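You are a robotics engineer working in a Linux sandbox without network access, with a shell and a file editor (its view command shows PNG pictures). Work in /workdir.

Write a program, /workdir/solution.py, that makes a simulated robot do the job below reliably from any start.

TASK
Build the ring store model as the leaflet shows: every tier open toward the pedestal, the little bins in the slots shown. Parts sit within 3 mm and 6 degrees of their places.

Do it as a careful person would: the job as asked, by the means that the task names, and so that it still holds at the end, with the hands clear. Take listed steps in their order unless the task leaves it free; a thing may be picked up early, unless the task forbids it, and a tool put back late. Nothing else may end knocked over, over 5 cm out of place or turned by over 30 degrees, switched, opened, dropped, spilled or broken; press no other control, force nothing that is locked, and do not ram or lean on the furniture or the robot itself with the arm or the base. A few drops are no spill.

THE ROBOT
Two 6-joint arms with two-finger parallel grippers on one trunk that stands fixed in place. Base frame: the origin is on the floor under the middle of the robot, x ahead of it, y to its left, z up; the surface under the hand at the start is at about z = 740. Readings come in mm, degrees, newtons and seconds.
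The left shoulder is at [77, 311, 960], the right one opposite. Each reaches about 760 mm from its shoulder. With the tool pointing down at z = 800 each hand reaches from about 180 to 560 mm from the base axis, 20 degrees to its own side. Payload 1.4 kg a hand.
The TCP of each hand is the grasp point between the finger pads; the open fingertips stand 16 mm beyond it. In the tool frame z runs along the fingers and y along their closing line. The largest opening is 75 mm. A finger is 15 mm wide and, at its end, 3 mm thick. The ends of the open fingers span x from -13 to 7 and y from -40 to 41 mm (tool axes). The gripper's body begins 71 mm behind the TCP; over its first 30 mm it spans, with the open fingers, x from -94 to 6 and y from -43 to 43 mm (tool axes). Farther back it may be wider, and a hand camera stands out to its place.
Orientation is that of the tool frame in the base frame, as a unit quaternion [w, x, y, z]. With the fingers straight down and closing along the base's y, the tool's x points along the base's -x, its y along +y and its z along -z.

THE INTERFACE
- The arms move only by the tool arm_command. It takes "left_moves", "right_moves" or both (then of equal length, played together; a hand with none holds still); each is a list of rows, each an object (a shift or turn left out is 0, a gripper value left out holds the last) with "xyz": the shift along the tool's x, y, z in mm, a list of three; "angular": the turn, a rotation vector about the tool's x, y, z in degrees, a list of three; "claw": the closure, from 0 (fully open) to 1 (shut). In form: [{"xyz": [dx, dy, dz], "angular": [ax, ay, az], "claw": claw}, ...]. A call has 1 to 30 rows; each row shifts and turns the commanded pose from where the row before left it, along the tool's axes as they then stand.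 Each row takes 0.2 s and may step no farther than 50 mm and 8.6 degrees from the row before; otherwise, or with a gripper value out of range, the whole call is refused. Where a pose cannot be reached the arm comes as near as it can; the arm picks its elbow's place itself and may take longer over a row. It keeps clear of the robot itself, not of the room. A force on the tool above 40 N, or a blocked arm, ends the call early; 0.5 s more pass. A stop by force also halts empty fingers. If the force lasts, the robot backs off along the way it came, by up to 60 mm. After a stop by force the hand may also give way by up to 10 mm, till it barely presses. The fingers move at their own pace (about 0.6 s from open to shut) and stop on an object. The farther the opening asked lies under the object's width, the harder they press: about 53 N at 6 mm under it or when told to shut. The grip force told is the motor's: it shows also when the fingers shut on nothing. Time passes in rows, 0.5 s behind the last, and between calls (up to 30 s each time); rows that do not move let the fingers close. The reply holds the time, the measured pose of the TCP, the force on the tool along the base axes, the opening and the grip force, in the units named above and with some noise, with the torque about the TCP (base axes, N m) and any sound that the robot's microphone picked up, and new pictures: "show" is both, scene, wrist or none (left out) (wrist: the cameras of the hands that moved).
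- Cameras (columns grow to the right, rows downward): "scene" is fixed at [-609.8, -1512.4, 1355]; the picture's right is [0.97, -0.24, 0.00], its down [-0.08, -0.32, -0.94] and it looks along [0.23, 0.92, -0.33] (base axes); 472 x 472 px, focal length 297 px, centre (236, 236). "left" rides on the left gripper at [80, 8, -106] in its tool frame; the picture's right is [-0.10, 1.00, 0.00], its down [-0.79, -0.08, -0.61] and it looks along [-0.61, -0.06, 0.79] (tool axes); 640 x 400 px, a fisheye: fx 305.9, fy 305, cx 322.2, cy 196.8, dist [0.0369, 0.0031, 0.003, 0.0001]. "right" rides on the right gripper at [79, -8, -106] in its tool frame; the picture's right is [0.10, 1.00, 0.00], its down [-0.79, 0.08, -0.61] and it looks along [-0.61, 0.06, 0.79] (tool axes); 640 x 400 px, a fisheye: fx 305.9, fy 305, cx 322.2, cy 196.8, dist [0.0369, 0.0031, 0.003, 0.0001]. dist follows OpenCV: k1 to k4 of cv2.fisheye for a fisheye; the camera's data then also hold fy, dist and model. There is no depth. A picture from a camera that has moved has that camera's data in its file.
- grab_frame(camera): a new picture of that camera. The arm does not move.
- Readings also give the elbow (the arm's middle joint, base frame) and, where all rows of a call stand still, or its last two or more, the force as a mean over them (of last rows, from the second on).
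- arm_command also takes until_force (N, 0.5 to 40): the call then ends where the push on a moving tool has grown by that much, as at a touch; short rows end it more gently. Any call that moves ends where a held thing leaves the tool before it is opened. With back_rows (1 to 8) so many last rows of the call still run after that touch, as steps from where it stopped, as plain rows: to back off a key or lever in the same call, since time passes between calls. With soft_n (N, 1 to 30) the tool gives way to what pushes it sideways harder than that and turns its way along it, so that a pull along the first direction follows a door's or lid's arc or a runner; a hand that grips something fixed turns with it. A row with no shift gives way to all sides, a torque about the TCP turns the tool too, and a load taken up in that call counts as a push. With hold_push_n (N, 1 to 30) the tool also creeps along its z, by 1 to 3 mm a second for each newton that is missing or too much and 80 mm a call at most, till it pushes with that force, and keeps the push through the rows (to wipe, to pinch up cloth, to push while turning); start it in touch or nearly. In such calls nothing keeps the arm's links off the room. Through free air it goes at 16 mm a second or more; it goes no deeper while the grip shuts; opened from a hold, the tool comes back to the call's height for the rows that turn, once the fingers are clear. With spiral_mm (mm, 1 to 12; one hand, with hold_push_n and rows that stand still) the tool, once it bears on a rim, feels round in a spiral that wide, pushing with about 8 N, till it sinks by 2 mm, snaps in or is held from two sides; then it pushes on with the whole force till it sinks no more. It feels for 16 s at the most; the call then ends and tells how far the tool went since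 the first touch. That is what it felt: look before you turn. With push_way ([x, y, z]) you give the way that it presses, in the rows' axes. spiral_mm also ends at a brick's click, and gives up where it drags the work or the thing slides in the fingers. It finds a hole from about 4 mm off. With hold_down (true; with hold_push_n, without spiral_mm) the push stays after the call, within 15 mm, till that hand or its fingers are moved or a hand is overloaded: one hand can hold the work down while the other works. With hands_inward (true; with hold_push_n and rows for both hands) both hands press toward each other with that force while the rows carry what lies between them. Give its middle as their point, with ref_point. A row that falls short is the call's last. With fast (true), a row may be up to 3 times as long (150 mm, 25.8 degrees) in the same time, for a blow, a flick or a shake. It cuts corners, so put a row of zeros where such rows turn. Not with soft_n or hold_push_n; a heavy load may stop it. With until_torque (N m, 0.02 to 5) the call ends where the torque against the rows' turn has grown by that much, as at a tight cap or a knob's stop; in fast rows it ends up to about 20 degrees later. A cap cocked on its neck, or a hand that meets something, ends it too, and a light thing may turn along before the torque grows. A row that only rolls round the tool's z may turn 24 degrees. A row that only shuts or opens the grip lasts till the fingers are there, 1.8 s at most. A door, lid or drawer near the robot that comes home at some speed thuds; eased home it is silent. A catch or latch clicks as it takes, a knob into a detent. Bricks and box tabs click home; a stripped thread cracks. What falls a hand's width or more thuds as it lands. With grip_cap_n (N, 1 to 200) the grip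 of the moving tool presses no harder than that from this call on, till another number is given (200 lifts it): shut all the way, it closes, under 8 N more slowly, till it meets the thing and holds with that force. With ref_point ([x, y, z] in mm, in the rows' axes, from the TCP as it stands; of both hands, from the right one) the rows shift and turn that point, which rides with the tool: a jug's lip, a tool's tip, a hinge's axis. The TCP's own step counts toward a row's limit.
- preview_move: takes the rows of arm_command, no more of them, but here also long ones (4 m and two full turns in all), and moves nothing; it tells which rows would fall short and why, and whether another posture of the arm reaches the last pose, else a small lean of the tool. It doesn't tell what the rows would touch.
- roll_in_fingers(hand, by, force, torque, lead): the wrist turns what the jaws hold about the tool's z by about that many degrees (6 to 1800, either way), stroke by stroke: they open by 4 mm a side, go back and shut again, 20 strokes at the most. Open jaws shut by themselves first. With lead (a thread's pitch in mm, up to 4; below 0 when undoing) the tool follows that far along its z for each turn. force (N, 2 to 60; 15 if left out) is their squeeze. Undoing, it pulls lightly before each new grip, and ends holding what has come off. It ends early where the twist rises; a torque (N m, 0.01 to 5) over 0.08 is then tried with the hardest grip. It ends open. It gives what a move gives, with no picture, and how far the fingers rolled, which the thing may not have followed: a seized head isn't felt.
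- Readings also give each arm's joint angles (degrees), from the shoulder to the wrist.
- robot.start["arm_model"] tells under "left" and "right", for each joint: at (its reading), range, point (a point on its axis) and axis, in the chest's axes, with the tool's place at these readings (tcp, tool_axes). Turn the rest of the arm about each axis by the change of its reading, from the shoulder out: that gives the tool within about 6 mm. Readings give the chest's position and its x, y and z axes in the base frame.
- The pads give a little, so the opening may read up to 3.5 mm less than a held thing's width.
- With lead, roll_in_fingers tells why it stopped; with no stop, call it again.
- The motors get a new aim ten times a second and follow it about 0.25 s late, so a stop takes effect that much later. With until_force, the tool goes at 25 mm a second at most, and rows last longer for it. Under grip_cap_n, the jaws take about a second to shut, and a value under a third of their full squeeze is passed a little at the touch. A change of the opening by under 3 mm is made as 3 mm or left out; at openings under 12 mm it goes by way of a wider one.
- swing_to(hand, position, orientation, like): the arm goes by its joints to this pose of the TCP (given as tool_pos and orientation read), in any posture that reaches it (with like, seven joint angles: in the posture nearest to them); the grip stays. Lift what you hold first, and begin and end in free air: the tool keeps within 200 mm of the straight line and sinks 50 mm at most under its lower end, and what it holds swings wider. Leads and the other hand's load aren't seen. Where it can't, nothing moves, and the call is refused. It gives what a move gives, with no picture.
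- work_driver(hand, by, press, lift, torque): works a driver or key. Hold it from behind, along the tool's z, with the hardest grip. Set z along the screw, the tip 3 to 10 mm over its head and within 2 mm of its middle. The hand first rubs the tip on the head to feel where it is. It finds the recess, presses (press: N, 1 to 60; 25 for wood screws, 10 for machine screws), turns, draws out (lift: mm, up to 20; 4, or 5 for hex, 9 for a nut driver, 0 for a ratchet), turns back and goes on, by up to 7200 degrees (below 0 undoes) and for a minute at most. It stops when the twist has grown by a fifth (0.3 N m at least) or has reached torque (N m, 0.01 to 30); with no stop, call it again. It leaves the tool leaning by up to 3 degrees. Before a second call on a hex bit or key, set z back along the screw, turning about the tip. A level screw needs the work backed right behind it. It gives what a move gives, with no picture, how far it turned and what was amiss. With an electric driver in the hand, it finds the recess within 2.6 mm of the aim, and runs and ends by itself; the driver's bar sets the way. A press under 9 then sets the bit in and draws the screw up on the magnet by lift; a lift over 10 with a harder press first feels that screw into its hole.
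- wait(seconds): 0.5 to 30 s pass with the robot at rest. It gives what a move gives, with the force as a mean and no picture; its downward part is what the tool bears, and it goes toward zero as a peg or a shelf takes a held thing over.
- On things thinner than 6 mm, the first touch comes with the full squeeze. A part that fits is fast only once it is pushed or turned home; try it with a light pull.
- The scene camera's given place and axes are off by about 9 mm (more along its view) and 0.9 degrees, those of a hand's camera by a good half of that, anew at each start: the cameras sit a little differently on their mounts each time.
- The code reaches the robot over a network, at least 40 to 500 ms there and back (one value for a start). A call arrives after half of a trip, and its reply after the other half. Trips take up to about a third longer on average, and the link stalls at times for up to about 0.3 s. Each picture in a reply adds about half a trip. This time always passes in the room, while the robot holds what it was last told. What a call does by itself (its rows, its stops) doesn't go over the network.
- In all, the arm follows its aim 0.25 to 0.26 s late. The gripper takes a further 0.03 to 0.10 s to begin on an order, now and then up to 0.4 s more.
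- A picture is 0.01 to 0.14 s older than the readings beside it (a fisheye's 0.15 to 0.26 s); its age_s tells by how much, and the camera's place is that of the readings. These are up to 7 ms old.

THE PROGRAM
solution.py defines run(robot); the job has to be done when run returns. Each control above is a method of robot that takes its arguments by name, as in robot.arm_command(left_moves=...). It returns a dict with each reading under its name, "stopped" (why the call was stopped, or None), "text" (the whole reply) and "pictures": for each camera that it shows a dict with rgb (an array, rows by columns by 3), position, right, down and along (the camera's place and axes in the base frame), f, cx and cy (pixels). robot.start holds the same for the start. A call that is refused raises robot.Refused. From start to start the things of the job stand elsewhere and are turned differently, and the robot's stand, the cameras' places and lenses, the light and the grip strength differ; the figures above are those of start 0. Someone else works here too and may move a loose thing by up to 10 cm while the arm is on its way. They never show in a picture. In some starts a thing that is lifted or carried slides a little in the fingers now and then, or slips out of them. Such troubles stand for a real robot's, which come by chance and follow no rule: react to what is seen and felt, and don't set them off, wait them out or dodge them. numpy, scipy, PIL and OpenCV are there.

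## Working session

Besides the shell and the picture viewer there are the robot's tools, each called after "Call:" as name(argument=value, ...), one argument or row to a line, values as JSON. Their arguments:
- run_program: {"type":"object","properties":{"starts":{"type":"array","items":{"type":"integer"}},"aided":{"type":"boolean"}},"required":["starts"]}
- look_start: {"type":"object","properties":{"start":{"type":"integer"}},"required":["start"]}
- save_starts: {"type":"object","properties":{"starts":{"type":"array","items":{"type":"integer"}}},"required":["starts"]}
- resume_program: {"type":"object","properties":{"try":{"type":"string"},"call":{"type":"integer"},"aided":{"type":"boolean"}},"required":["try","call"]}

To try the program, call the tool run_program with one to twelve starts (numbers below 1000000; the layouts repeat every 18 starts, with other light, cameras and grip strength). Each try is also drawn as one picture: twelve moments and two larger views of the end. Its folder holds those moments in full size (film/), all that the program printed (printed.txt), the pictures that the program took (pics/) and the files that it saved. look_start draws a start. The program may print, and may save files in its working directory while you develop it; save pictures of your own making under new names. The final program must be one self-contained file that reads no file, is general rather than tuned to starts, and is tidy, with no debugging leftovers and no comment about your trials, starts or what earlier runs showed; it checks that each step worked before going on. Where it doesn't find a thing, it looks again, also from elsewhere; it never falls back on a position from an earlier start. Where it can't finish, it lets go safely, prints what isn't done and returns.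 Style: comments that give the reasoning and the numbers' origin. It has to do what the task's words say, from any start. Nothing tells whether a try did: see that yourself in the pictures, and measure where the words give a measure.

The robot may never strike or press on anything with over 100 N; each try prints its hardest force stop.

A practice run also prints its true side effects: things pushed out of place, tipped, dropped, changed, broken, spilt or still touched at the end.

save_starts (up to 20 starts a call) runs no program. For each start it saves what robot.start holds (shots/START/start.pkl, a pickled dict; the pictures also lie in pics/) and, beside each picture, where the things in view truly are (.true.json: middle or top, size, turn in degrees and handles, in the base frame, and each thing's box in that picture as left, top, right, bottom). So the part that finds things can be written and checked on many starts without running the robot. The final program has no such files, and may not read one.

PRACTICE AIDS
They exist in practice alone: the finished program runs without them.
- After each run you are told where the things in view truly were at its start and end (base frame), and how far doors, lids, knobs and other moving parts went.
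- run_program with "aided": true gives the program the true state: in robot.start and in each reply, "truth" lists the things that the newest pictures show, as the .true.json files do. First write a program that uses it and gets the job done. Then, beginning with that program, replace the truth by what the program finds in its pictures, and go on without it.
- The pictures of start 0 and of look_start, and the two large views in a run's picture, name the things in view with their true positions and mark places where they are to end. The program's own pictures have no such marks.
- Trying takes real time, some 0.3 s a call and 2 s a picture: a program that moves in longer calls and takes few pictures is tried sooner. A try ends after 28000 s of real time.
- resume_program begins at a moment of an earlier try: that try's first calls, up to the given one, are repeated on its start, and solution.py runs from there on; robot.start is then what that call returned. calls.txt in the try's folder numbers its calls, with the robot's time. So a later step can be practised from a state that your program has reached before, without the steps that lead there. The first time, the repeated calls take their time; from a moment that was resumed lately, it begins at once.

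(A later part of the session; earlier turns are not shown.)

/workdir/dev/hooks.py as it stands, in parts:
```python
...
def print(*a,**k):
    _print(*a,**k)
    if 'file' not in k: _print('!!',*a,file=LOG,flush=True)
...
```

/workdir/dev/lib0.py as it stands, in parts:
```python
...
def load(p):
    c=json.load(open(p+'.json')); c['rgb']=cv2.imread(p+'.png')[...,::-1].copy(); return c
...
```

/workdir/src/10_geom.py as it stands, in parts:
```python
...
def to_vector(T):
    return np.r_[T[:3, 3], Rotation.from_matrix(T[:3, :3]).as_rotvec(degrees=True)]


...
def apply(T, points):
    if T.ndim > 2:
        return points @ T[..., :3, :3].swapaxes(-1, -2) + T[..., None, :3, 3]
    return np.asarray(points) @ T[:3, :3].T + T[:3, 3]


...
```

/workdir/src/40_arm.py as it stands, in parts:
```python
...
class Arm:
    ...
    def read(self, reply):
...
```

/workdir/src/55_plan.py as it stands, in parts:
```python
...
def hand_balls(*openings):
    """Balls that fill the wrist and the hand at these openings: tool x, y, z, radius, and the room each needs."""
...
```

```bash
cd /workdir; cat src/55_plan.py
```

```text
# ---------------------------------------------------------------------------
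# Planning: which arm takes a part, how, and by which way
# ---------------------------------------------------------------------------

HOVER = 60.0        # height from which the hand looks at a part before it comes down
LOW_HOVER = 32.0    # the least such height, at which the fingertips just clear the part
BIN_RISE = 58.0     # a bin has to come in over its tier's studs

# `hand` is the hand's pose in the part's frame. The fingers come down in the pose `pick` at the opening `entry`
# and meet the part at `width` on their way to `aim`: they either shut on it or spread against a bin's walls.
Grasp = namedtuple("Grasp", "hand pick entry width aim cost balls")


# Where a fallen part can be pinched: the closing line, the width, and x, y and z of points in its upright frame.
X, Y, Z = np.eye(3)
PINCHES = {"tier": [(X, 58, [0], (-16, 0, 16), (6, 20, 33)), (Y, 44, (-24.5, 24.5), [0], (10, 30)),
                    (Z, 39, (-24.5, 24.5), [0], [19.5])],
           "bin": [(X, 36, [0], (-19, 0, 19), [24]), (X, 33, [0], (-17, 0, 17), [8]),
                   (Y, 55, (-10, 0, 10), [0], [24]), (Y, 52, (-9, 0, 9), [0], [8])],
           "beam": [(line, width, *on_beam(angle, [[x, 0, 9]]).T)
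                    for angle, x in ((-35, 10), (-17.5, 0), (0, 0), (17.5, 0), (35, -10))
                    for line, width in ((Z, 18), (rot(2, angle)[:3, 1], 9))],
           "sign": [(X, 60, [0], [0], (5, 22, 38)), (Y, 5, (-21, 21), [0], [38]), (Z, 48, (-21, 21), [0], [24])],
           "pedestal": [(X, 31, [0], [0], [44]), (X, 22, [0], [0], (16, 30)), (X, 40, [0], [0], [1.2]),
                        (Z, 55, [0], [0], [27.5])],
           "figure": [(X, 18, [0], [-11.9], [66.8]), (X, 18, [0], [23.7], [72]), (Y, 48, [0], [4.2], [67]),
                      (X, 26, [0], [0], [16]), (Y, 26, [0], [0], [16]),
                      (unit(3 * Y + Z), 11, [0], [-5.4], [46.8]), (unit(9 * Z - 2 * Y), 6, [0], [8], [71.6])]}
# Leans from which a part falls back to rest: about half of what would tip it over, for the upright beam two thirds.
LEAN = {"tier": 24, "bin": 12, "beam": 44, "sign": 14, "pedestal": 20, "figure": 8,
        "beam on its back": 12, "beam on its front": 8}


def clear_of(shape, hand, opening):
    """Whether the open hand gets to a pose from straight above without touching the shape."""
    balls = hand_balls(opening)
    points = apply(hand, balls[:, :3]) + np.arange(0, 66, 5)[:, None, None] * UP
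    return (shape.depth(points.reshape(-1, 3)).reshape(-1, len(balls)) > balls[:, 3] + balls[:, 4]).all()


@lru_cache(maxsize=None)
def grasps_of(kind):
    grasps = []

    def add(point, yaws, pad, width, play, cost, pitches=(-30, -20, -10, 0, 10, 20, 25, 30, 35, 40, 45, 50), skew=0):
        """`pad(pitch)` is the point of the finger pads, in tool x and z, that goes to `point`.

        With a skew the hand comes down askew, and the closing fingers turn the part into line.
        """
        entry, aim = min(width + 2 * play, OPEN), 0 if play > 0 else width + 12
        for yaw, pitch, turn in product(yaws, pitches, {skew, -skew}):
            x, z = pad(pitch)
            hand, pick = (shift(*point) @ hand_down(yaw + a, pitch) @ shift(-x, 0, -z) for a in (0, turn))
            balls = hand_balls(entry, width).copy()
            if play < 0:    # what is inside the bin can touch nothing else
                balls[apply(hand, balls[:, :3])[:, 2] < 31, 3] = -50
            # Steep hands keep the camera clear of things and give it the better view.
            grasps.append(Grasp(hand, pick, entry, width, aim, cost + ((pitch - 10) / 45) ** 2, balls))

    def tip(ahead):
        return lambda pitch: (-1 + ahead(pitch) * np.cos(pitch * RAD), 16 - ahead(pitch) * np.sin(pitch * RAD))

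    far, farthest = (40, 45, 50), (50, 54, 57)
    if kind == "tier":
        add((0, 0, 36), (90, -90), lambda pitch: (-7, 0), 58, 8, 0)
        for side in (-1, 1):
            add((0, 16 * side, 33), (-90 * side,), lambda pitch: (-3, 6), 58, 8, 0.8, far)
            add((24.5 * side, 0, 30), (0, 180), lambda pitch: (-3, 6), 44, 8, 0.8)
        for x, y in STUDS:
            add((x, y, 35), (-90 * np.sign(y),), lambda pitch: (-2, 10), 9, 20, 4, farthest, skew=32)
    elif kind == "bin":
        # A finger flares to one side, so its tip stands off the middle to leave equal room at the rim.
        add((0, 0, 14), (90, -90), tip(lambda pitch: 0.31 * pitch - 6), 16, -7.5, 0, range(-15, 46, 5))
        add((0, 0, 25), (90, -90), lambda pitch: (-3, 6), 37, 10, 1)
        add((0, 0, 25), (0, 180), lambda pitch: (-3, 6), 56, 9, 1)
        add((0, 0, 25), (90, -90), lambda pitch: (-3, 6), 37, 17, 2, far, skew=22)
    elif kind == "beam":
        for angle, x in ((-35, 18), (-35, 0), (-17.5, 0), (0, 0), (17.5, 0), (35, 0), (35, -18)):
            point = on_beam(angle, [x, 1.1 if angle % 35 else 0, 9])
            add(point, (angle, angle + 180), lambda pitch: (-1.5, 13), 9, 9, (abs(angle) + abs(x)) / 50)
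            add(point + 4 * UP, (angle, angle + 180), lambda pitch: (-1.5, 13), 9, 22, 4, far, skew=30)
    elif kind == "sign":
        add((0, 0, 38), (90, -90), lambda pitch: (-3, 6), 60, 7.5, 0)
        add((0, 0, 36), (0, 180), lambda pitch: (-3, 6), 5, 10, 0.7)
        add((0, 0, 36), (0, 180), lambda pitch: (-3, 6), 5, 22, 2, far, skew=25)
        for side in (-1, 1):
            add((-20 * side, 0, 42), (90 - 90 * side,), lambda pitch: (-2, 8), 5, 22, 4, farthest, skew=35)
    elif kind == "pedestal":
        add((0, 0, 46), range(0, 360, 15), lambda pitch: (-3, 6), 31, 10, 0)
    elif kind == "figure":
        add((0, -11.9, 66.8), (90, -90), lambda pitch: (-4, 4), 18, 10, 0)
        add((0, 4.2, 67), (0, 180), lambda pitch: (-3, 6), 48, 8, 0.8)
        add((0, 24, 73), (-90,), lambda pitch: (-2, 8), 18, 10, 1.5, np.arange(25, 45, 1.5))    # reaches farthest
        add((0, -11.9, 66.8), (90, -90), lambda pitch: (-4, 4), 18, 22, 2, far + (58, 66), skew=20)
    else:
        part, rest = RESTS[kind]
        pitches = (-50, -45, -40, -35, -30, 0, 20, 30, 35, 37.5, 40, 42.5, 45, 47.5, 50, 55, 60)
        for line, width, *spots in PINCHES[part]:
            line = rest[:3, :3] @ line
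            yaw = np.arctan2(line[1], line[0]) / RAD
            for x, y, z in apply(rest, list(product(*spots))) if abs(line[2]) < 0.2 else ():
                # 12 mm keep the fingertips well off the table; the higher the point, the freer the hand.
                pinch = (x, y, max(z, min(12, z + 5.5))), (yaw + 90, yaw - 90), lambda pitch: (-1.5, 9), width
                cost = (SHAPES[kind].high[2] - z + 1.5 * abs(x) * (part == "beam")) / 50
                add(*pinch, 8 if part == "tier" else 10, cost, pitches)
                if width < 40 and part != "tier":
                    add(*pinch, 19, cost + 2, (30, 37.5, 42.5, 45), skew=25)
        grasps = [grasp for grasp in grasps if clear_of(SHAPES[kind], grasp.pick, grasp.entry)]
    return grasps


@lru_cache(maxsize=None)
def hand_balls(*openings):
    """Balls that fill the wrist and the hand at these openings: tool x, y, z, radius, and the room each needs."""
    balls = [(x, y, -70, 16, 7) for x in (-86, -58, -30, -3) for y in (-46, -16, 16, 46)]
    balls += [(-44, 0, -110, 33, 7), (-44, 0, -140, 33, 7), (-44, 0, -170, 42, 7)]
    balls += [(85, y, -113, 22, 7) for y in (-8, 8)] + [(55, 0, -115, 14, 7), (25, 0, -115, 14, 7)]
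    for z, count in ((14.3, 2), (5, 3), (-5, 4), (-17, 4), (-30, 4), (-44, 5)):
        near, far, thick = (np.interp(-z, -FINGER_CUTS[:, 0], FINGER_CUTS[:, k]) for k in (1, 2, 3))
        for x, radius in np.linspace((near - thick / 2, thick / 2), (far + thick / 3, thick / 3), count):
            balls += [(x, side * (opening / 2 + radius), z, radius, 2) for side in (-1, 1) for opening in openings]
    return np.array(balls)


class Room:
    """Distances to the table and to the things on it, each taken as solid from its top down.

    A pose that is clear of them is also clear all the way up from there.
    """

    LEVELS = TABLE_Z + np.r_[0:60:3, 60:160:4, 160:290:16].astype(np.float32)

    def __init__(self, things, low=(100, -850), high=(950, 750), cell=4.0):
        self.low, self.cell = np.array(low, float), cell
        self.size = np.ceil((np.array(high) - low) / cell).astype(int)
        tops = np.full(self.size, TABLE_Z, np.float32)
        for thing in things:
            planes = thing.shape.planes @ inverse(thing.pose)
            for corners, faces in zip(thing.shape.solids, thing.shape.faces):
                cells = self.cells(apply(thing.pose, corners))
                (i0, j0), (i1, j1) = cells.min(0), cells.max(0) + 1
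                xy = self.low + cell * np.moveaxis(np.mgrid[i0:i1, j0:j1], 0, -1)
                up, free = planes[faces, 2], -xy @ planes[faces, :2].T - planes[faces, 3]
                z = (free + 0.5 * cell * np.sqrt(np.abs(1 - up * up))) / np.where(np.abs(up) < 1e-4, 1e-4, up)
                top, bottom = z[..., up > -1e-4].min(-1), z[..., up <= -1e-4].max(-1)
                tops[i0:i1, j0:j1] = np.maximum(tops[i0:i1, j0:j1], np.where(top > bottom, top, 0))
        self.across = np.zeros((*self.size, len(self.LEVELS)), np.float32)
        for k, level in enumerate(self.LEVELS[:-1]):
            open_air = np.uint8(tops <= level + 0.5)
            self.across[..., k + 1] = cv2.distanceTransform(open_air, cv2.DIST_L2, 5).clip(0, 999) * cell

    @classmethod
    def about(cls, things, pose):
        """A finer one for the reach of a hand round one place."""
        near = [thing for thing in things if gap(thing.pose, pose) < 300 + thing.shape.radius]
        return cls(near, pose[:2, 3] - 300, pose[:2, 3] + 300, 2.0)

    def cells(self, points):
        return np.rint((points[..., :2] - self.low) / self.cell).astype(int).clip(0, self.size - 1)

    def distance(self, points):
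        i, j = np.moveaxis(self.cells(points), -1, 0)
        above = (points[..., 2:].astype(np.float32) - self.LEVELS).clip(0)
        return np.sqrt((self.across[i, j] ** 2 + above ** 2).min(-1))


def body_distance(points):
    """Distance to the robot's own cross beam, shoulders and mast, at the size at which its controller avoids them."""
    x, y, z = np.moveaxis(points, -1, 0)
    beam = np.linalg.norm(np.stack([x - 165, np.abs(y) - 505, z - 868]).clip(0), axis=0)
    shoulders = np.hypot((np.hypot(x - 60, np.abs(y) - 300) - 65).clip(0), (z - 980).clip(0))
    return np.minimum(np.minimum(beam, shoulders), np.hypot(x, y) - 70)


def leeway(arm, q, balls, room):
    """For joint angles: the least room that any ball has, as a multiple of what it must have."""
    def placed(T):
        return (balls[..., :3] @ T[..., :3, :3].swapaxes(-1, -2)) + T[..., None, :3, 3]

    shoulder, tool = arm_frames(arm.side, q)
    true, read = placed(arm.hand_at(q)), placed(tool)
    # Drawn far in, the hand's camera can meet the upper arm, which the controller takes as 35 mm round.
    local = apply(inverse(shoulder), read)
    upper_arm = np.linalg.norm(local - local.clip(0, UPPER_ARM) * UP, axis=-1) - 38
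    body = np.min([body_distance(true), body_distance(read), upper_arm], 0)
    return np.minimum((room.distance(true) - balls[..., 3]) / balls[..., 4], (body - balls[..., 3]) / 5).min(-1)


def rate(arm, hands, balls, rise, room):
    """Cost of each hand pose (by part pose and grasp): 0 is easy, infinite is impossible."""
    q = np.stack([arm.joints_for(hands), arm.joints_for(shift(0, 0, rise) @ hands)])
    slack, reached = joint_room(q).min(0), joint_room(q, LEAST_BEND).min(0) > 1
    costs = np.where(reached, (1 - slack / 25).clip(0) ** 2 + 4 * (slack < 1), np.inf)
    i, j = np.nonzero(reached)
    if room is not None and len(i):
        free = leeway(arm, q[0, i, j], balls[j], room)
        costs[i, j] += np.where(free > 1, 1.5 * (1 - (free - 1) / 3).clip(0) ** 2, np.inf)
    return costs


def polar(side, turn, radius, z, pitch, twist):
    """A hand pose about the shoulder's axis; a turn above 0 swings it toward the robot's middle."""
    return shift(60, 300 * side, z) @ rot(2, -side * turn) @ shift(radius, 0, 0) @ hand_down(-side * twist, pitch)


def route(arm, goal, balls, room):
    """Corners of a way to the goal's joint readings: straight up, across by the joints and straight down."""
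    ups = [arm.column(arm.hand_at(q), 200, 25) for q in (arm.links, goal)]
    # Drawn in to this posture, the hand and what it holds pass over the finished model.
    drawn_in = arm.joints_for(polar(arm.side, 0, 330, 1010, 5, 0))[1:4]
    # On the way the hand trails and cuts corners, so it needs more room than at rest.
    balls = np.c_[balls[:, :4], np.full(len(balls), 22)]

    def over_something(q):
        below = apply(arm.hand_at(q) @ arm.held, arm.load.shape.points[::8]) * [1, 1, 0] + (PLATE_Z + 30) * UP
        return room.distance(below).min() < 15

    # A load that may come to hang far down had better pass over nothing.
    wary = arm.may_dangle and not over_something(goal)

    @lru_cache(maxsize=None)
    def free(a, b):
        q = np.linspace(a, b, int(np.abs(np.subtract(a, b)).max() / 1.5) + 2)
        room_left = leeway(arm, q, balls, room).min()
        return 0.6 * min(room_left, 1) if wary and over_something(q) else room_left

    ways = []
    for i, j in product((0, 1, 2, 4, 6, 8), repeat=2):
        a, b = ups[0][i], ups[1][j]
        over_a, over_b = (np.r_[q[0], drawn_in, q[4:]] for q in (a, b))
        for corners in ([a, b], [a, over_a, b], [a, over_b, b], [a, over_a, over_b, b]):
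            length = 25 * (i + j) + 5 * np.linalg.norm(np.diff(corners, axis=0), axis=1).sum() + 30 * len(corners)
            ways.append((length, i, j, list(map(tuple, corners))))
    best = 0.25, None
    for _, i, j, corners in sorted(ways):
        room_left = min(free(a, b) for a, b in zip(corners, corners[1:]))
        if room_left > best[0] + 0.05:
            best = room_left, [*ups[0][1:i + 1], *np.repeat(corners, 2, 0)[:-1], *ups[1][j::-1]]
        if room_left > 1:
            break
    if best[1] is None:
        raise Setback(f"no free way for the {arm.name} arm")
    return best[1]


# A move leaves a thing at `goal` as this `kind`; `place` names a place on the model, or is None on the table.
Move = namedtuple("Move", "cost thing arm grasp goal kind place")


def cheapest(moves):
    return min(moves, key=lambda move: move.cost)


def likeness(hands, other):
    """1 for hand poses that are turned as the other is, falling to 0 at 20 degrees from that."""
    return (1 - np.linalg.norm((hands - other)[..., :3, :3], axis=(-2, -1)) / 0.5).clip(0)


class Planner:
    """Chooses the next move. `things` is everything on the table, built or loose; `model` is what will stand."""

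    def __init__(self, arms, things, model):
        self.arms, self.things, self.model = arms, things, model
        self.misfits = []       # the moves by which a part has not gone home
        # The table's edges are not measured; it is there wherever the kit lay.
        corners = np.vstack([apply(t.pose, t.shape.corners)[:, :2] for t in things if t.kind != "leaflet"])
        self.table = ConvexHull(corners).equations

    def without(self, *some):
        return [thing for thing in self.things if thing not in some]

    def options(self, grasps, poses, room, picking=False, rise=LOW_HOVER):
        """Costs by pose, arm and grasp."""
        hands = np.array([grasp.pick if picking else grasp.hand for grasp in grasps])
        balls = np.array([grasp.balls for grasp in grasps])
        blocks = np.array_split(poses, 1 + len(poses) * len(grasps) // (1000 if room else 20000))      # to spare memory
        return np.vstack([np.stack([rate(arm, block[:, None] @ hands, balls, rise, room) for arm in self.arms], 1)
                          for block in blocks])

    def picks(self, thing, among=None):
        """Costs of picking a thing up, by arm and grasp; grasps like one that has failed cost more."""
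        room, grasps = Room.about(among or self.without(thing), thing.pose), grasps_of(thing.kind)
        costs = self.options(grasps, thing.pose[None], room, True)[0] + [grasp.cost for grasp in grasps]
        if tilt_of(thing.pose) > 6:     # coming straight down, the fingers can brush a thing that leans
            shape = thing.shape.placed(thing.pose)
            costs += [0 if clear_of(shape, thing.pose @ grasp.pick, grasp.entry) else 3 for grasp in grasps]
        for arm, failed in thing.failed:
            costs[self.arms.index(arm)] += 1.5 * likeness(np.array([grasp.hand for grasp in grasps]), failed.hand)
        return costs

    def building(self, loose, goals):
        """The best move toward having one of the loose things at one of the goals (poses by the place's name)."""
        kind, ends = loose[0].kind, []
        hands = np.array([grasp.hand for grasp in grasps_of(kind)])
        pitches = -np.arcsin(hands[:, 2, 0]) / RAD
        for place, goal in goals.items():
            poses = goal @ rot(2, np.arange(0, 360, max(SYMMETRY.get(kind, 360), 15)))
            rise = BIN_RISE if kind == "bin" else LOW_HOVER
            costs = self.options(grasps_of(kind), poses, Room.about(self.things, goal), rise=rise)
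            # A camera that looks straight down on a bin or the beam cannot tell its height, nor the beam's tilt.
            if kind == "bin":
                costs += 2.5 * (pitches < -7)
            elif kind in ("tier", "sign"):      # held by a corner, it would tip when pressed home
                costs += 9 * (pitches > 49) * (abs(hands[:, 0, 3]) > 10)
            elif kind == "beam":    # held off its middle, it can swing down onto the towers
                costs += 2.5 * (pitches < 5) + 10 * (pitches < -5) + 9 * (abs(hands[:, 0, 3]) > 25)
            for move in self.misfits:
                if move.place == place:
                    share = likeness(poses[:, None] @ hands, move.goal @ move.grasp.hand)
                    costs[:, self.arms.index(move.arm)] += 6 * share
            ends.append((costs.min(0), poses[costs.argmin(0)], kind, place))
        return self.best_move(loose, ends)

    def righting(self, thing):
        """The best move toward standing a fallen thing up.

        The hand can tip it by about a quarter turn at a time; set down with a lean, it falls the rest of the way.
        The beam can only be rolled toward one finger; to come upright, it is let go with room for that finger under it.
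        """
        room, grasps, ends = Room(self.without(thing) + self.model, cell=3.0), grasps_of(thing.kind), []
        lying, rolled = RESTS[thing.kind].pose, thing.part == "beam"
        for kind in KINDS[thing.part]:
            tilt, tip = tilt_of(RESTS[kind].pose), RESTS[kind].pose @ inverse(lying)
            if tilt > tilt_of(lying) - 45:
                continue
            spots = self.spots(kind, room, 50)
            for angle in np.linspace(0, LEAN.get(kind, LEAN[thing.part]), 3):
                lean = from_vector(np.r_[0, 0, 0, angle * unit(np.cross(tip[:3, 2], UP))])
                lean = raised(lean, 14 * (kind == "beam") - apply(lean, SHAPES[kind].corners)[:, 2].min())
                hands, shape = [lean @ tip @ grasp.hand for grasp in grasps], SHAPES[kind].placed(lean)
                some = [g for g, hand in enumerate(hands) if tilt_of(hand) > 115
                        and (rolled or abs(hand[2, 1]) < 0.2 and clear_of(shape, hand, grasps[g].entry))]
                costs = np.full((len(spots), 2, len(grasps)), np.inf)
                if some:
                    costs[..., some] = self.options([grasps[g] for g in some], spots @ lean @ tip, room)
                    costs += np.linalg.norm(spots[:, :2, 3] - thing.pose[:2, 3], axis=1)[:, None, None] / 600
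                    ends.append((costs.min(0) + angle / 15 + tilt / 30, spots[costs.argmin(0)] @ lean, kind, None))
        return self.best_move([thing], ends)

    def best_move(self, loose, ends):
        """Each of the `ends` has the costs and poses of setting a thing there (by arm and grasp), kind and place."""
        picks, moves = {thing: self.picks(thing) for thing in loose}, []
        for thing, (costs, poses, kind, place) in product(loose, ends):
            a, g = np.unravel_index((picks[thing] + costs).argmin(), costs.shape)
            moves.append(Move(picks[thing][a, g] + costs[a, g], thing, self.arms[a], grasps_of(thing.kind)[g],
                              poses[a, g], kind, place))
        best = cheapest(moves)
        if best.cost > 2.5:
            onward = np.min([end[0] for end in ends], 0)
            easiest = sorted(loose, key=lambda thing: picks[thing].min())[:3]
            best = cheapest([best] + [self.relay(thing, picks[thing], onward) for thing in easiest])
        if best.cost == np.inf:
            best = cheapest([best] + [move for thing in loose for move in self.clearing(thing)])
        return best

    def clearing(self, thing):
        """Moves that take a loose neighbour out of the hand's way to the thing."""
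        for other in self.without(thing):
            if other.loose and gap(other.pose, thing.pose) < 170 + other.shape.radius:
                if self.picks(thing, self.without(thing, other)).min() < np.inf:
                    yield self.relay(other, self.picks(other), 0, thing)

    def rescue(self):
        """A move for a loose thing that the growing model would put out of the hands' reach, if there is one."""
        fixed = [thing for thing in self.things if not thing.loose]
        for thing in self.without(*fixed):
            if gap(thing.pose, fixed[0].pose) < 350 and self.picks(thing, fixed + self.model).min() > 4:
                move = self.relay(thing, self.picks(thing), 0)
                if move.cost < np.inf:
                    return move
        return None

    def spots(self, kind, room, step=30):
        """Poses on the table with 25 mm of room all round."""
        shape, points = SHAPES[kind], grid((230, -640), (620, 600), step, TABLE_Z)
        turns = rot(2, np.arange(0, SYMMETRY.get(kind, 360), 15))
        poses = (np.array([shift(*point) for point in points])[:, None] @ turns).reshape(-1, 4, 4)
        outline = apply(poses, shape.corners[ConvexHull(shape.corners[:, :2]).vertices])
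        inner = apply(poses, shape.points[::len(shape.points) // 25])
        i, j = np.moveaxis(room.cells(np.concatenate([outline, inner], 1)), -1, 0)
        on_table = (outline[..., :2] @ self.table[:, :2].T + self.table[:, 2]).max((1, 2)) < 0
        return poses[on_table & (room.across[i, j, 1].min(1) > 25)]

    def relay(self, thing, picks, onward, shunned=None):
        """A move to a spot on the table from which the thing can be taken in a better way."""
        room, grasps = Room(self.without(thing) + self.model, cell=3.0), grasps_of(thing.kind)
        poses = self.spots(thing.kind, room, 30 if thing.kind == thing.part else 60)
        if shunned:
            poses = poses[np.linalg.norm(poses[:, :2, 3] - shunned.pose[:2, 3], axis=1) > 200 + thing.shape.radius]
        onward = onward + np.array([grasp.cost for grasp in grasps])
        extra = 1 + thing.moves / 2 + np.linalg.norm(poses[:, :2, 3] - thing.pose[:2, 3], axis=1) / 600
        # Reach alone is quick to rate; only the best spots are then checked for room.
        for check in (None, room):
            costs = self.options(grasps, poses, check)
            # Where no spot serves at once, one that can be taken in many ways leads on to another.
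            variety = 12 - 4 * np.isfinite(costs).mean((1, 2))
            total = (costs + picks).min((1, 2)) + np.minimum((costs + onward).min((1, 2)), variety) + extra
            best = np.argsort(total)[:120]
            poses, costs, total, extra = poses[best], costs[best], total[best], extra[best]
        a, g = np.unravel_index((costs[0] + picks).argmin(), picks.shape)
        return Move(total[0], thing, self.arms[a], grasps[g], poses[0], thing.kind, None)

    def refuge(self, arm):
        """A spot to set down what an arm holds; as the last choice, the one that it came from."""
        room = Room(self.without(arm.load) + self.model, cell=3.0)
        poses = self.spots(arm.load.kind, room)
        costs = rate(arm, poses[:, None] @ inverse(arm.held), arm.grasp.balls[None], LOW_HOVER, room)[:, 0]
        costs += np.linalg.norm(poses[:, :2, 3] - arm.hand[:2, 3], axis=1) / 600
        return poses[costs.argmin()] if np.isfinite(costs).any() else arm.origin

    def views(self, point, count, distance=170, pitch=0):
        """Up to `count` empty arms and joint readings that show a point from different sides, at about this pitch."""
        arms = [arm for arm in self.arms if not arm.load]
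        yaws, pitches = np.array(list(product(range(0, 360, 20), (-15, 0, 15, 30, 45)))).T
        hands = shift(*point) @ hand_down(yaws, pitches) @ shift(-10, 0, -distance)
        balls = hand_balls(OPEN) + [0, 0, 0, 15, 0]
        room = Room(self.things)
        costs = np.array([rate(arm, hands[:, None], balls[None], 0, room)[:, 0] for arm in arms])
        costs += np.abs(pitches - pitch) / 45
        for _ in range(count):
            a, i = np.unravel_index(costs.argmin(), costs.shape)
            if costs[a, i] < np.inf:
                yield arms[a], arms[a].joints_for(hands[i])
            costs += 3 * (1 - np.abs(wrap(yaws - yaws[i])) / 100).clip(0)
```

```bash
cd /workdir; tail -40 runs/059_start75/log.txt | cut -c1-220; cat runs/059_start75/printed.txt | tail; cat dev/far.py | head -70
```

```text
  grip 0 4.5 17.9
  grip 49 49.3 0.0
  sight 0.67 moved [ 0.1 -0.8  1.3 -0.2]
== call 191 real 270 sign [ 474. -460.   45.] Rw5y-180p54S cost 6.1 -> [ 743. -485. -178.] 
  sight 0.79 moved [ 4.2  2.2 -2.   0.2]
  sight 0.69 moved [-3.7 -0.5  0.3 -0.7]
  sight 0.80 moved [0.7 1.5 0.8 0.4]
  sight 0.68 moved [-0.9 -1.4 -0.8 -0.3]
  grip 0 4.5 16.7
Traceback (most recent call last):
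  File "<string>", line 88, in dev_run
  File "solution.py", line 17, in far
    b.attempt(best); t=[x for x in b.things if x.part==kind]; t=max(t,key=lambda x:x.pose[0,3]); t.moves=0
    ~~~~~~~~~^^^^^^
  File "/workdir/src/60_task.py", line 451, in attempt
    return self.carry(move)
           ~~~~~~~~~~^^^^^^
  File "<string>", line 20, in g
  File "/workdir/src/60_task.py", line 423, in carry
    return self.set_down(arm, move.goal)
           ~~~~~~~~~~~~~^^^^^^^^^^^^^^^^
  File "/workdir/src/60_task.py", line 392, in set_down
    picture = self.release(arm)
  File "/workdir/src/60_task.py", line 378, in release
    arm.command([arm.aim - SHOULDER * (arm.aim - arm.q - arm.sag)])
    ~~~~~~~~~~~^^^^^^^^^^^^^^^^^^^^^^^^^^^^^^^^^^^^^^^^^^^^^^^^^^^^
  File "<string>", line 96, in command
  File "/workdir/src/40_arm.py", line 170, in command
    self.read(self.robot.arm_command(**{self.name + "_moves": rows[i:i + 30]}, **options))
              ~~~~~~~~~~~~~~~~~~~~~~^^^^^^^^^^^^^^^^^^^^^^^^^^^^^^^^^^^^^^^^^^^^^^^^^^^^^
  File "<string>", line 10, in g
Refused: row 1 steps farther than a row can; nothing moved

!! EXC Refused('row 1 steps farther than a row can; nothing moved')
!! calls 216 MB 421 real 297 missing ['tier 1 of the left tower', 'tier 1 of the middle tower', 'tier 1 of the right tower']
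Setback: the fingers did not get hold of the tier.
Setback: a tier stands the other way round.
EXC Refused('row 1 steps farther than a row can; nothing moved')
calls 216 MB 421 real 297 missing ['tier 1 of the left tower', 'tier 1 of the middle tower', 'tier 1 of the right tower']
exec(open('/workdir/dev/hooks.py').read())
def far(b):
    pl=b.planner; rng=np.random.default_rng(int(abs(b.base.pose[0,3])*1000))
    for kind in ('tier','tier','tier','tier','sign','sign','figure','figure'):
        G=grasps_of(kind); best=None
        for t in [t for t in b.things if t.kind==kind]:
            picks=pl.picks(t); room=Room(pl.without(t))
            side=1 if kind=='tier' else -1
            poses=np.array([shift(60,300*side,TABLE_Z)@rot(2,side*a)@shift(rng.uniform(705,722),0,0)@rot(2,rng.uniform(0,360)) for a in rng.uniform(8,20,60)])
            i,j=room.cells(poses[:,:3,3]).T; poses=poses[room.across[i,j,1]>60]
            if not len(poses): continue
            c=pl.options(G,poses,room)+picks; ok=pl.options(G,poses,room,True)+[g.cost for g in G]
            c+=np.where(np.isfinite(ok.min((1,2))),0,np.inf)[:,None,None]+5*np.isfinite(ok[...,[g.cost<2.5 for g in G]].min((1,2)))[:,None,None]
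            i,a,g=np.unravel_index(c.argmin(),c.shape)
            if c.min()<np.inf and (best is None or c.min()<best.cost): best=Move(c.min(),t,b.arms[a],G[g],poses[i],kind,None)
        if best is None: log('no way out for',kind); continue
        b.attempt(best); t=[x for x in b.things if x.part==kind]; t=max(t,key=lambda x:x.pose[0,3]); t.moves=0
        if t.kind==kind:
            m=pl.relay(t,pl.picks(t),0)
            if m.cost<np.inf: b.attempt(m)
            else: log('no way back')
def run(robot): dev_run(robot,then=far)
```

```bash
cd /workdir; tail -22 runs/059_start75/calls.txt | cut -c1-200; ls runs/059_start75 runs/059_start75/film | head -40; ls runs/059_start75/pics | tail -4
```

```text
194 607.2 s arm_command
195 609.6 s arm_command
196 612.1 s arm_command
197 615.8 s arm_command
198 618.7 s arm_command
199 621.1 s arm_command
200 625.3 s arm_command
201 626.7 s arm_command
202 633.4 s arm_command
203 636.0 s arm_command
204 642.9 s arm_command
205 644.7 s arm_command
206 647.7 s arm_command
207 650.6 s arm_command
208 653.6 s arm_command
209 656.6 s arm_command
210 659.5 s arm_command
211 662.5 s arm_command
212 665.5 s arm_command
213 668.4 s arm_command
214 671.4 s arm_command
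215 673.2 s arm_command
runs/059_start75:
calls.txt
film
film.png
log.txt
m
pics
printed.txt
rec.pkl
solution.py
st
trace.pkl

runs/059_start75/film:
00_0s.png
01_23s.png
02_45s.png
03_102s.png
04_138s.png
05_177s.png
06_221s.png
07_278s.png
08_350s.png
09_436s.png
10_545s.png
11_673s.png
241_right.json
241_right.png
245_right.json
245_right.png
```

```bash
cd /workdir; python -c "
from PIL import Image
a=Image.open('runs/059_start75/film/11_673s.png').convert('RGB'); b=Image.open('runs/059_start75/pics/245_right.png').convert('RGB')
print(a.size,b.size)
w=Image.new('RGB',(a.width+b.width,max(a.height,b.height))); w.paste(a,(0,0)); w.paste(b,(a.width,0)); w.save('pics/a.png')"; cat dev/hooks.py | head -120
```

```text
(640, 400) (640, 400)
# dev wrapper: logging, overlays, state saving
exec(open('/workdir/dev/dev.py').read())
LOG=open('log.txt','w'); IMS=[]; CALLS=[0]; T0=time.time()
def log(*a): print(*a,file=LOG,flush=True)
class Counting:
    def __init__(s,r): s.r=r; s.start=r.start; s.Refused=r.Refused
    def __getattr__(s,n):
        f=getattr(s.r,n)
        def g(**k):
            CALLS[0]+=1; r=f(**k); x=[l for l in r['text'].split('\n') if not l.startswith(('left_','right_','chest','t:','left j','right j','stops so far','head pan'))]
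            if x: log('    call',CALLS[0],x)
            return r
        return g
def gname(arm,g):
    H=g.hand; return f"{arm.name[0].upper()}w{g.width}y{wrap(yaw_of(H@rot(1,180))):.0f}p{np.arcsin(-H[2,0])/RAD:.0f}{'' if np.allclose(H,g.pick) else 'S'}"
def wrapm(cls,name,after=None,before=None):
    f=getattr(cls,name)
    def g(s,*a,**k):
        b=before(s,*a,**k) if before else None
        r=f(s,*a,**k)
        if after: after(s,r,b,*a,**k)
        return r
    setattr(cls,name,g)
def state(b):
    return dict(call=CALLS[0],steps=b.steps and [[tuple(p) for p in s] for s in b.steps],things=[(t.kind,t.pose,t.place,[]) for t in b.things],table=b.planner.table,
        arms=[{k:getattr(a,k) for k in('errors','eye','sag','way','aim')} for a in b.arms])
def restore(b,S):
    CALLS[0]=S['call']; b.steps=[[Place(*p) for p in s] for s in S['steps']]
    for k,T,p,f in S['things']: t=Thing(k,T); t.place,t.failed=p,f; b.things.append(t)
    b.base=b.things[0]; b.planner=Planner(b.arms,b.things,[Thing(p.kind,b.base.pose@p.pose) for s in b.steps for p in s]); b.planner.table=S['table']
    for a,d in zip(b.arms,S['arms']): a.__dict__.update(d); a.anchored=True
NM=[0]
def flush():
    if IMS: os.makedirs('m',exist_ok=True); mosaic(IMS[-16:],4,f'm/{NM[0]:03d}.jpg'); IMS.clear()
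def pre_carry(b,m):
    flush(); NM[0]=CALLS[0]; os.makedirs('st',exist_ok=True); pickle.dump(state(b),open(f'st/{CALLS[0]}.pkl','wb'))
    log(f"== call {CALLS[0]} real {time.time()-T0:.0f} {m.thing.kind} {to_vector(m.thing.pose)[[0,1,5]].round()} {gname(m.arm,m.grasp)} cost {m.cost:.1f} -> {m.place or to_vector(m.goal)[[0,1,5]].round()} {m.kind[len(m.thing.part):]}")
wrapm(Builder,'carry',before=pre_carry)
def shot(p,groups,text,crop='1.7'): IMS.append(label(draw(p,groups,crop,380),f'{CALLS[0]} {text}'))
REC=[]
def rec(b,p,tag,**k): REC.append(dict(tag=tag,call=p.call,given=p.given,h=p.arm.name,pose=p.pose,eye=p.arm.eye,w=p.arm.width,things=[(t.kind,t.pose,t.place) for t in b.things],**k))
_pi=Picture.__init__
def pinit(p,arm): _pi(p,arm); p.call=CALLS[0]; p.given=[round(float(x),1) for x in arm.reply['pictures'][arm.name]['position']]; p.width=arm.width
Picture.__init__=pinit
_sight=Builder.sight
def sight(b,p,t,off):
    old=t.pose; rec(b,p,'sight',i=b.things.index(t),off=off)
    try: return _sight(b,p,t,off)
    finally:
        m=match(p,t.kind,t.pose,b.items(t)); log(f'  sight {m:.2f} moved',to_vector(inverse(old)@t.pose)[[0,1,2,5]].round(1)); shot(p,[([t.item],b.items(t))],f'sight {m:.2f}','1.7' if m>.25 else '4')
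Builder.sight=sight
LAST={}
def post_load(b,r,old,p,others): LAST['load']=(match(p,p.arm.load.kind,p.hand@p.arm.held,others),to_vector(p.arm.held@inverse(old))); rec(b,p,'load',i=b.things.index(p.arm.load),old=old,held=p.arm.held); r or shot(p,[([(p.arm.load.shape,p.hand@p.arm.held)],[])],f"load {LAST['load'][0]:.2f}",'2.5')
wrapm(Builder,'sight_load',post_load,lambda b,p,o:p.arm.held)
_track=track
def track(*a,**k): LAST['fit']=_track(*a,**k); return LAST['fit']
def post_site(b,site,_,p,goal,others,*x):
    built=[(t.shape,site@t.pose) for t in b.things if t.place or t is b.base]; score=Edges(p,built,others).match('grey'); a=p.arm; rec(b,p,'site',goal=goal,site=site); LAST['site']=site,score
    if a.load:
        rel=to_vector(inverse(site@goal)@others[0][1]).round(1); log(f"  {CALLS[0]} rel {rel} site {to_vector(inverse(goal)@site@goal)[:3].round(1)} {score:.2f} load {LAST['load'][0]:.2f} {LAST['load'][1][[0,2,4]].round(1)} f {a.force.round()}")
        shot(p,[(others,built),(built,others)],f'{rel[:3]}')
wrapm(Builder,'sight_site',post_site)
wrapm(Offset,'__init__',lambda o,r,_,k,g,T:LAST.__setitem__('off',((o.aside,o.highest,o.turn),to_vector(inverse(g)@T))))
def post_sits(b,r,_,p,t,goal,site,n):
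    log('  sits',r,np.array(LAST['off'][0]).round(1),LAST['off'][1][[0,1,2,5]].round(1),f"site {LAST['site'][1]:.2f}"); shot(p,[([t.item],[(Shape([box(-900,900,-900,900,-900,900)],spacing=900),t.pose)])],f'done {r}','2.2')
wrapm(Builder,'sits',post_sits)
_print=print
def print(*a,**k):
    _print(*a,**k)
    if 'file' not in k: _print('!!',*a,file=LOG,flush=True)
wrapm(Arm,'grip',lambda a,r,_,o,**k:log('  grip',o,a.width,a.reply[a.name+'_finger_force']))
_cand=fit_freely
def fit_freely(part,pictures,known,point):
    t=time.time(); x=_cand(part,pictures,known,point)
    log(f'   cand {point.round()} {len(pictures)} pics',x and f'{x.kind} {to_vector(x.pose)[[0,1,2,5]].round()} tilt {tilt_of(x.pose):.0f} {x.match:.2f} n{len(x.sightings)}',f'{time.time()-t:.0f}s')
    return x
SEEK=[0]
def post_seek(b,t,_,part,near=None):
    SEEK[0]=0; log(f' seek {part} {CALLS[0]} ->',t and (t.kind,to_vector(t.pose)[[0,1,2,5]].round(),round(t.match,2)))
    for s in t.sightings if t else (): shot(s.picture,[([(t.shape,s.pose)],b.items(t))],f'seek {s.match:.2f}','2.5')
wrapm(Builder,'seek',post_seek,lambda b,*a,**k:SEEK.__setitem__(0,1))
def dev_run(robot,resume=None,then=None):
    b=Builder(Counting(robot))
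    try:
        if resume: restore(b,pickle.load(open(resume,'rb')))
        else:
            b.survey(); log('survey',round(time.time()-T0),[(t.kind,round(t.match,2)) for t in b.things])
        (then or Builder.build)(b)
    except Exception as e:
        import traceback; log(traceback.format_exc()); print('EXC',repr(e))
    pickle.dump(REC,open('rec.pkl','wb')); flush(); import resource; print('calls',CALLS[0],'MB',resource.getrusage(0).ru_maxrss//1024,'real',round(time.time()-T0),'missing',[p.name for s in b.steps for p in b.missing(s)][:3])
TRACE=[]
_cmd=Arm.command
def command(a,aims,opening=None,look=False,**k):
    e=dict(call=CALLS[0]+1,h=a.name,q0=a.q.copy(),aim0=a.aim.copy(),aims=np.array(aims),lag=a.sag.copy(),way=a.way.copy(),share=a.errors[6:12].copy(),load=a.load and a.load.kind,by=sys._getframe(1).f_code.co_name); TRACE.append(e)
    try: return _cmd(a,aims,opening,look,**k)
    finally: e.update(q=a.q.copy(),f=a.force.copy(),w=a.width)
Arm.command=command
_dev_run=dev_run
def dev_run(*a,**k):
    _dev_run(*a,**k); pickle.dump(TRACE,open('trace.pkl','wb'))
```

View /workdir/pics/a.png

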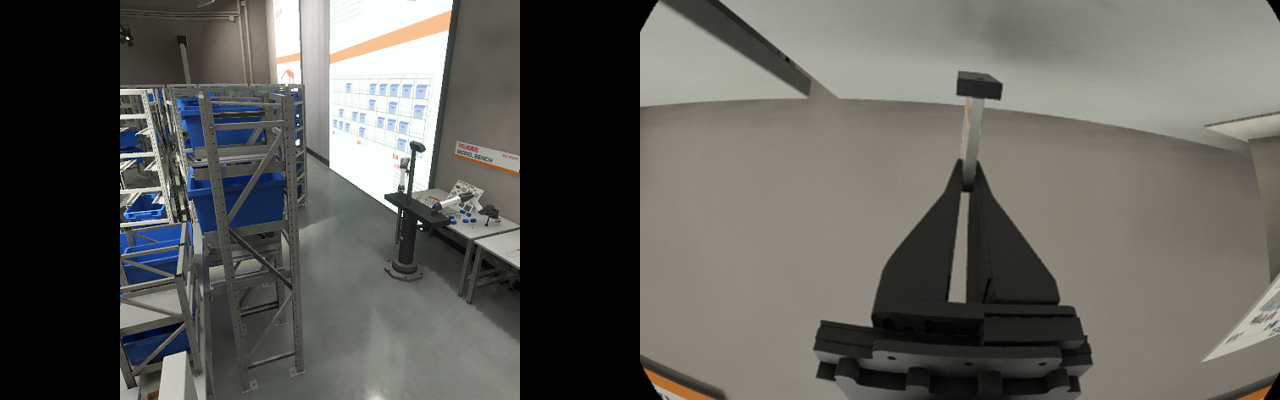

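```bash
cd /workdir; cat > /tmp/t.py <<'E'
exec(open('/workdir/dev/dev.py').read())
T=pickle.load(open('runs/059_start75/trace.pkl','rb'))
S=pickle.load(open('runs/059_start75/st/191.pkl','rb'))
R=pickle.load(open('runs/059_start75/rec.pkl','rb'))
a=Arm.__new__(Arm); a.name='right'; a.side=-1; a.shoulder=np.array([60,-300,960]); a.__dict__.update(S['arms'][1])
np.set_printoptions(suppress=True,precision=1,linewidth=200)
held=R[-1]['held']; print(R[-1]['tag'],R[-1]['call'],to_vector(held))
for e in T[-16:]:
    a.q=e['q']; a.aim=e['aims'][-1]; H=a.hand; B=hand_balls(5); P=apply(H,B[:,:3]); k=(P[:,2]-B[:,3]).argmin()
    print(e['call'],e['by'],H[:3,3],'pitch %.1f'%(np.arcsin(-H[2,0])/RAD),'lowball',B[k,:3],'%.1f'%(P[k,2]-B[k,3]-TABLE_Z),'sign low %.1f'%(apply(H@held,SHAPES['sign'].corners)[:,2].min()-TABLE_Z),'q',a.q,'lag',a.aim-a.q,'f',e['f'])
E
python /tmp/t.py
```

```text
load 203 [  29.1    0.7   40.4  143.6    1.5 -107.4]
199 go_on [ 486.1 -436.   785.7] pitch 55.0 lowball [  85.    8. -113.] 18.9 sign low -11.1 q [ -5.7  55.9  75.9  60.3 143.2 101.2] lag [ 0.4  1.4  0.6 -0.2  1.1  0.9] f [ 0.4 -0.7  2.7]
200 grip [ 483.9 -436.   780.7] pitch 55.4 lowball [  85.    8. -113.] 12.9 sign low -15.8 q [ -5.6  56.3  76.6  59.6 143.5 101.5] lag [ 0.3  1.  -0.1  0.5  0.8  0.6] f [0.3 0.2 0.9]
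201 follow [ 481.1 -435.9  803.1] pitch 55.4 lowball [  85.    8. -113.] 35.0 sign low 6.8 q [ -5.6  54.   75.7  63.8 143.5 101.7] lag [ 0.3 -1.5 -0.8  0.5  0.8  0.3] f [ 0.7  0.2 -3.4]
202 follow [ 715.7 -488.9  837.6] pitch 54.1 lowball [  85.    8. -113.] 72.9 sign low 40.1 q [-20.7  74.2  33.5  22.2  72.1 -12.3] lag [-0.2  1.3 -0.4 -1.  -0.6 -0.5] f [-2.4  2.1  2.3]
204 run_in [ 712.7 -488.7  799.1] pitch 72.9 lowball [  85.    8. -113.] -11.0 sign low 18.9 q [-21.7  69.1  68.4 -27.   68.6  -6.6] lag [ 0.4  2.7 -0.7 -2.5  0.2  0.4] f [-12.1   3.8   9.3]
206 run_in [ 714.8 -489.3  801.8] pitch 74.2 lowball [  85.    8. -113.] -11.3 sign low 22.3 q [-21.9  69.5  68.1 -28.3  67.7  -6.8] lag [ 0.5  3.7 -0.2 -3.3  0.2 -0.1] f [-13.    3.5  11.6]
207 run_in [ 715.2 -488.8  803. ] pitch 74.9 lowball [  85.    8. -113.] -11.8 sign low 23.6 q [-21.9  69.5  68.6 -29.6  67.5  -6.9] lag [ 0.6  4.3 -0.4 -2.5  0.3 -0.4] f [-13.2   4.2  13.5]
208 run_in [ 717.6 -489.9  804. ] pitch 75.3 lowball [  85.    8. -113.] -11.6 sign low 24.7 q [-21.8  69.9  67.7 -29.6  67.7  -7. ] lag [ 0.6  4.3  0.5 -2.3  0.2 -0.6] f [-14.    3.6  14.7]
209 run_in [ 717.8 -489.1  804.3] pitch 75.4 lowball [  85.    8. -113.] -11.9 sign low 24.9 q [-21.8  69.9  67.9 -30.   67.6  -7.2] lag [ 0.6  4.5  0.6 -1.8  0.2 -0.6] f [-15.1   4.6  15. ]
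210 run_in [ 717.6 -487.6  804.3] pitch 75.5 lowball [  85.    8. -113.] -12.2 sign low 24.8 q [-21.7  69.8  68.2 -30.4  67.5  -7.7] lag [ 0.5  4.8  0.5 -1.2  0.4 -0.3] f [-15.4   4.7  15.6]
211 run_in [ 717.9 -487.3  804. ] pitch 75.4 lowball [  85.    8. -113.] -12.3 sign low 24.5 q [-21.6  69.8  68.2 -30.3  67.6  -7.8] lag [ 0.5  5.   0.7 -1.   0.3 -0.2] f [-15.    4.7  16.2]
212 run_in [ 717.8 -487.5  804.1] pitch 75.5 lowball [  85.    8. -113.] -12.5 sign low 24.6 q [-21.6  69.8  68.3 -30.6  67.7  -7.8] lag [ 0.4  5.2  0.6 -0.4  0.2 -0.2] f [-14.6   4.1  17.4]
213 run_in [ 718.5 -488.1  803.5] pitch 75.3 lowball [  85.    8. -113.] -12.6 sign low 24.0 q [-21.6  70.   67.7 -30.   67.8  -7.7] lag [ 0.4  5.2  1.3 -0.6  0.1 -0.2] f [-14.    4.5  16.7]
214 run_in [ 718.  -487.4  804. ] pitch 75.6 lowball [  85.    8. -113.] -12.9 sign low 24.5 q [-21.6  69.9  68.3 -30.8  67.6  -7.8] lag [ 0.4  5.5  1.   0.4  0.2 -0.1] f [-15.3   3.7  17.6]
215 go_on [ 718.9 -495.7  801.7] pitch 75.5 lowball [  85.   -8. -113.] -14.5 sign low 22.1 q [-22.2  70.9  66.1 -29.3  67.8  -5.5] lag [ 0.9  9.   1.  -3.6  0.  -2.4] f [-22.1   6.8  29.9]
216 release [ 719.3 -495.8  803.4] pitch 75.6 lowball [  85.   -8. -113.] -13.1 sign low 23.8 q [-22.2  70.9  66.1 -29.3  67.8  -5.5] lag [ 0.9  3.8  1.  -3.6  0.  -2.4] f [-22.1   6.8  29.9]
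```

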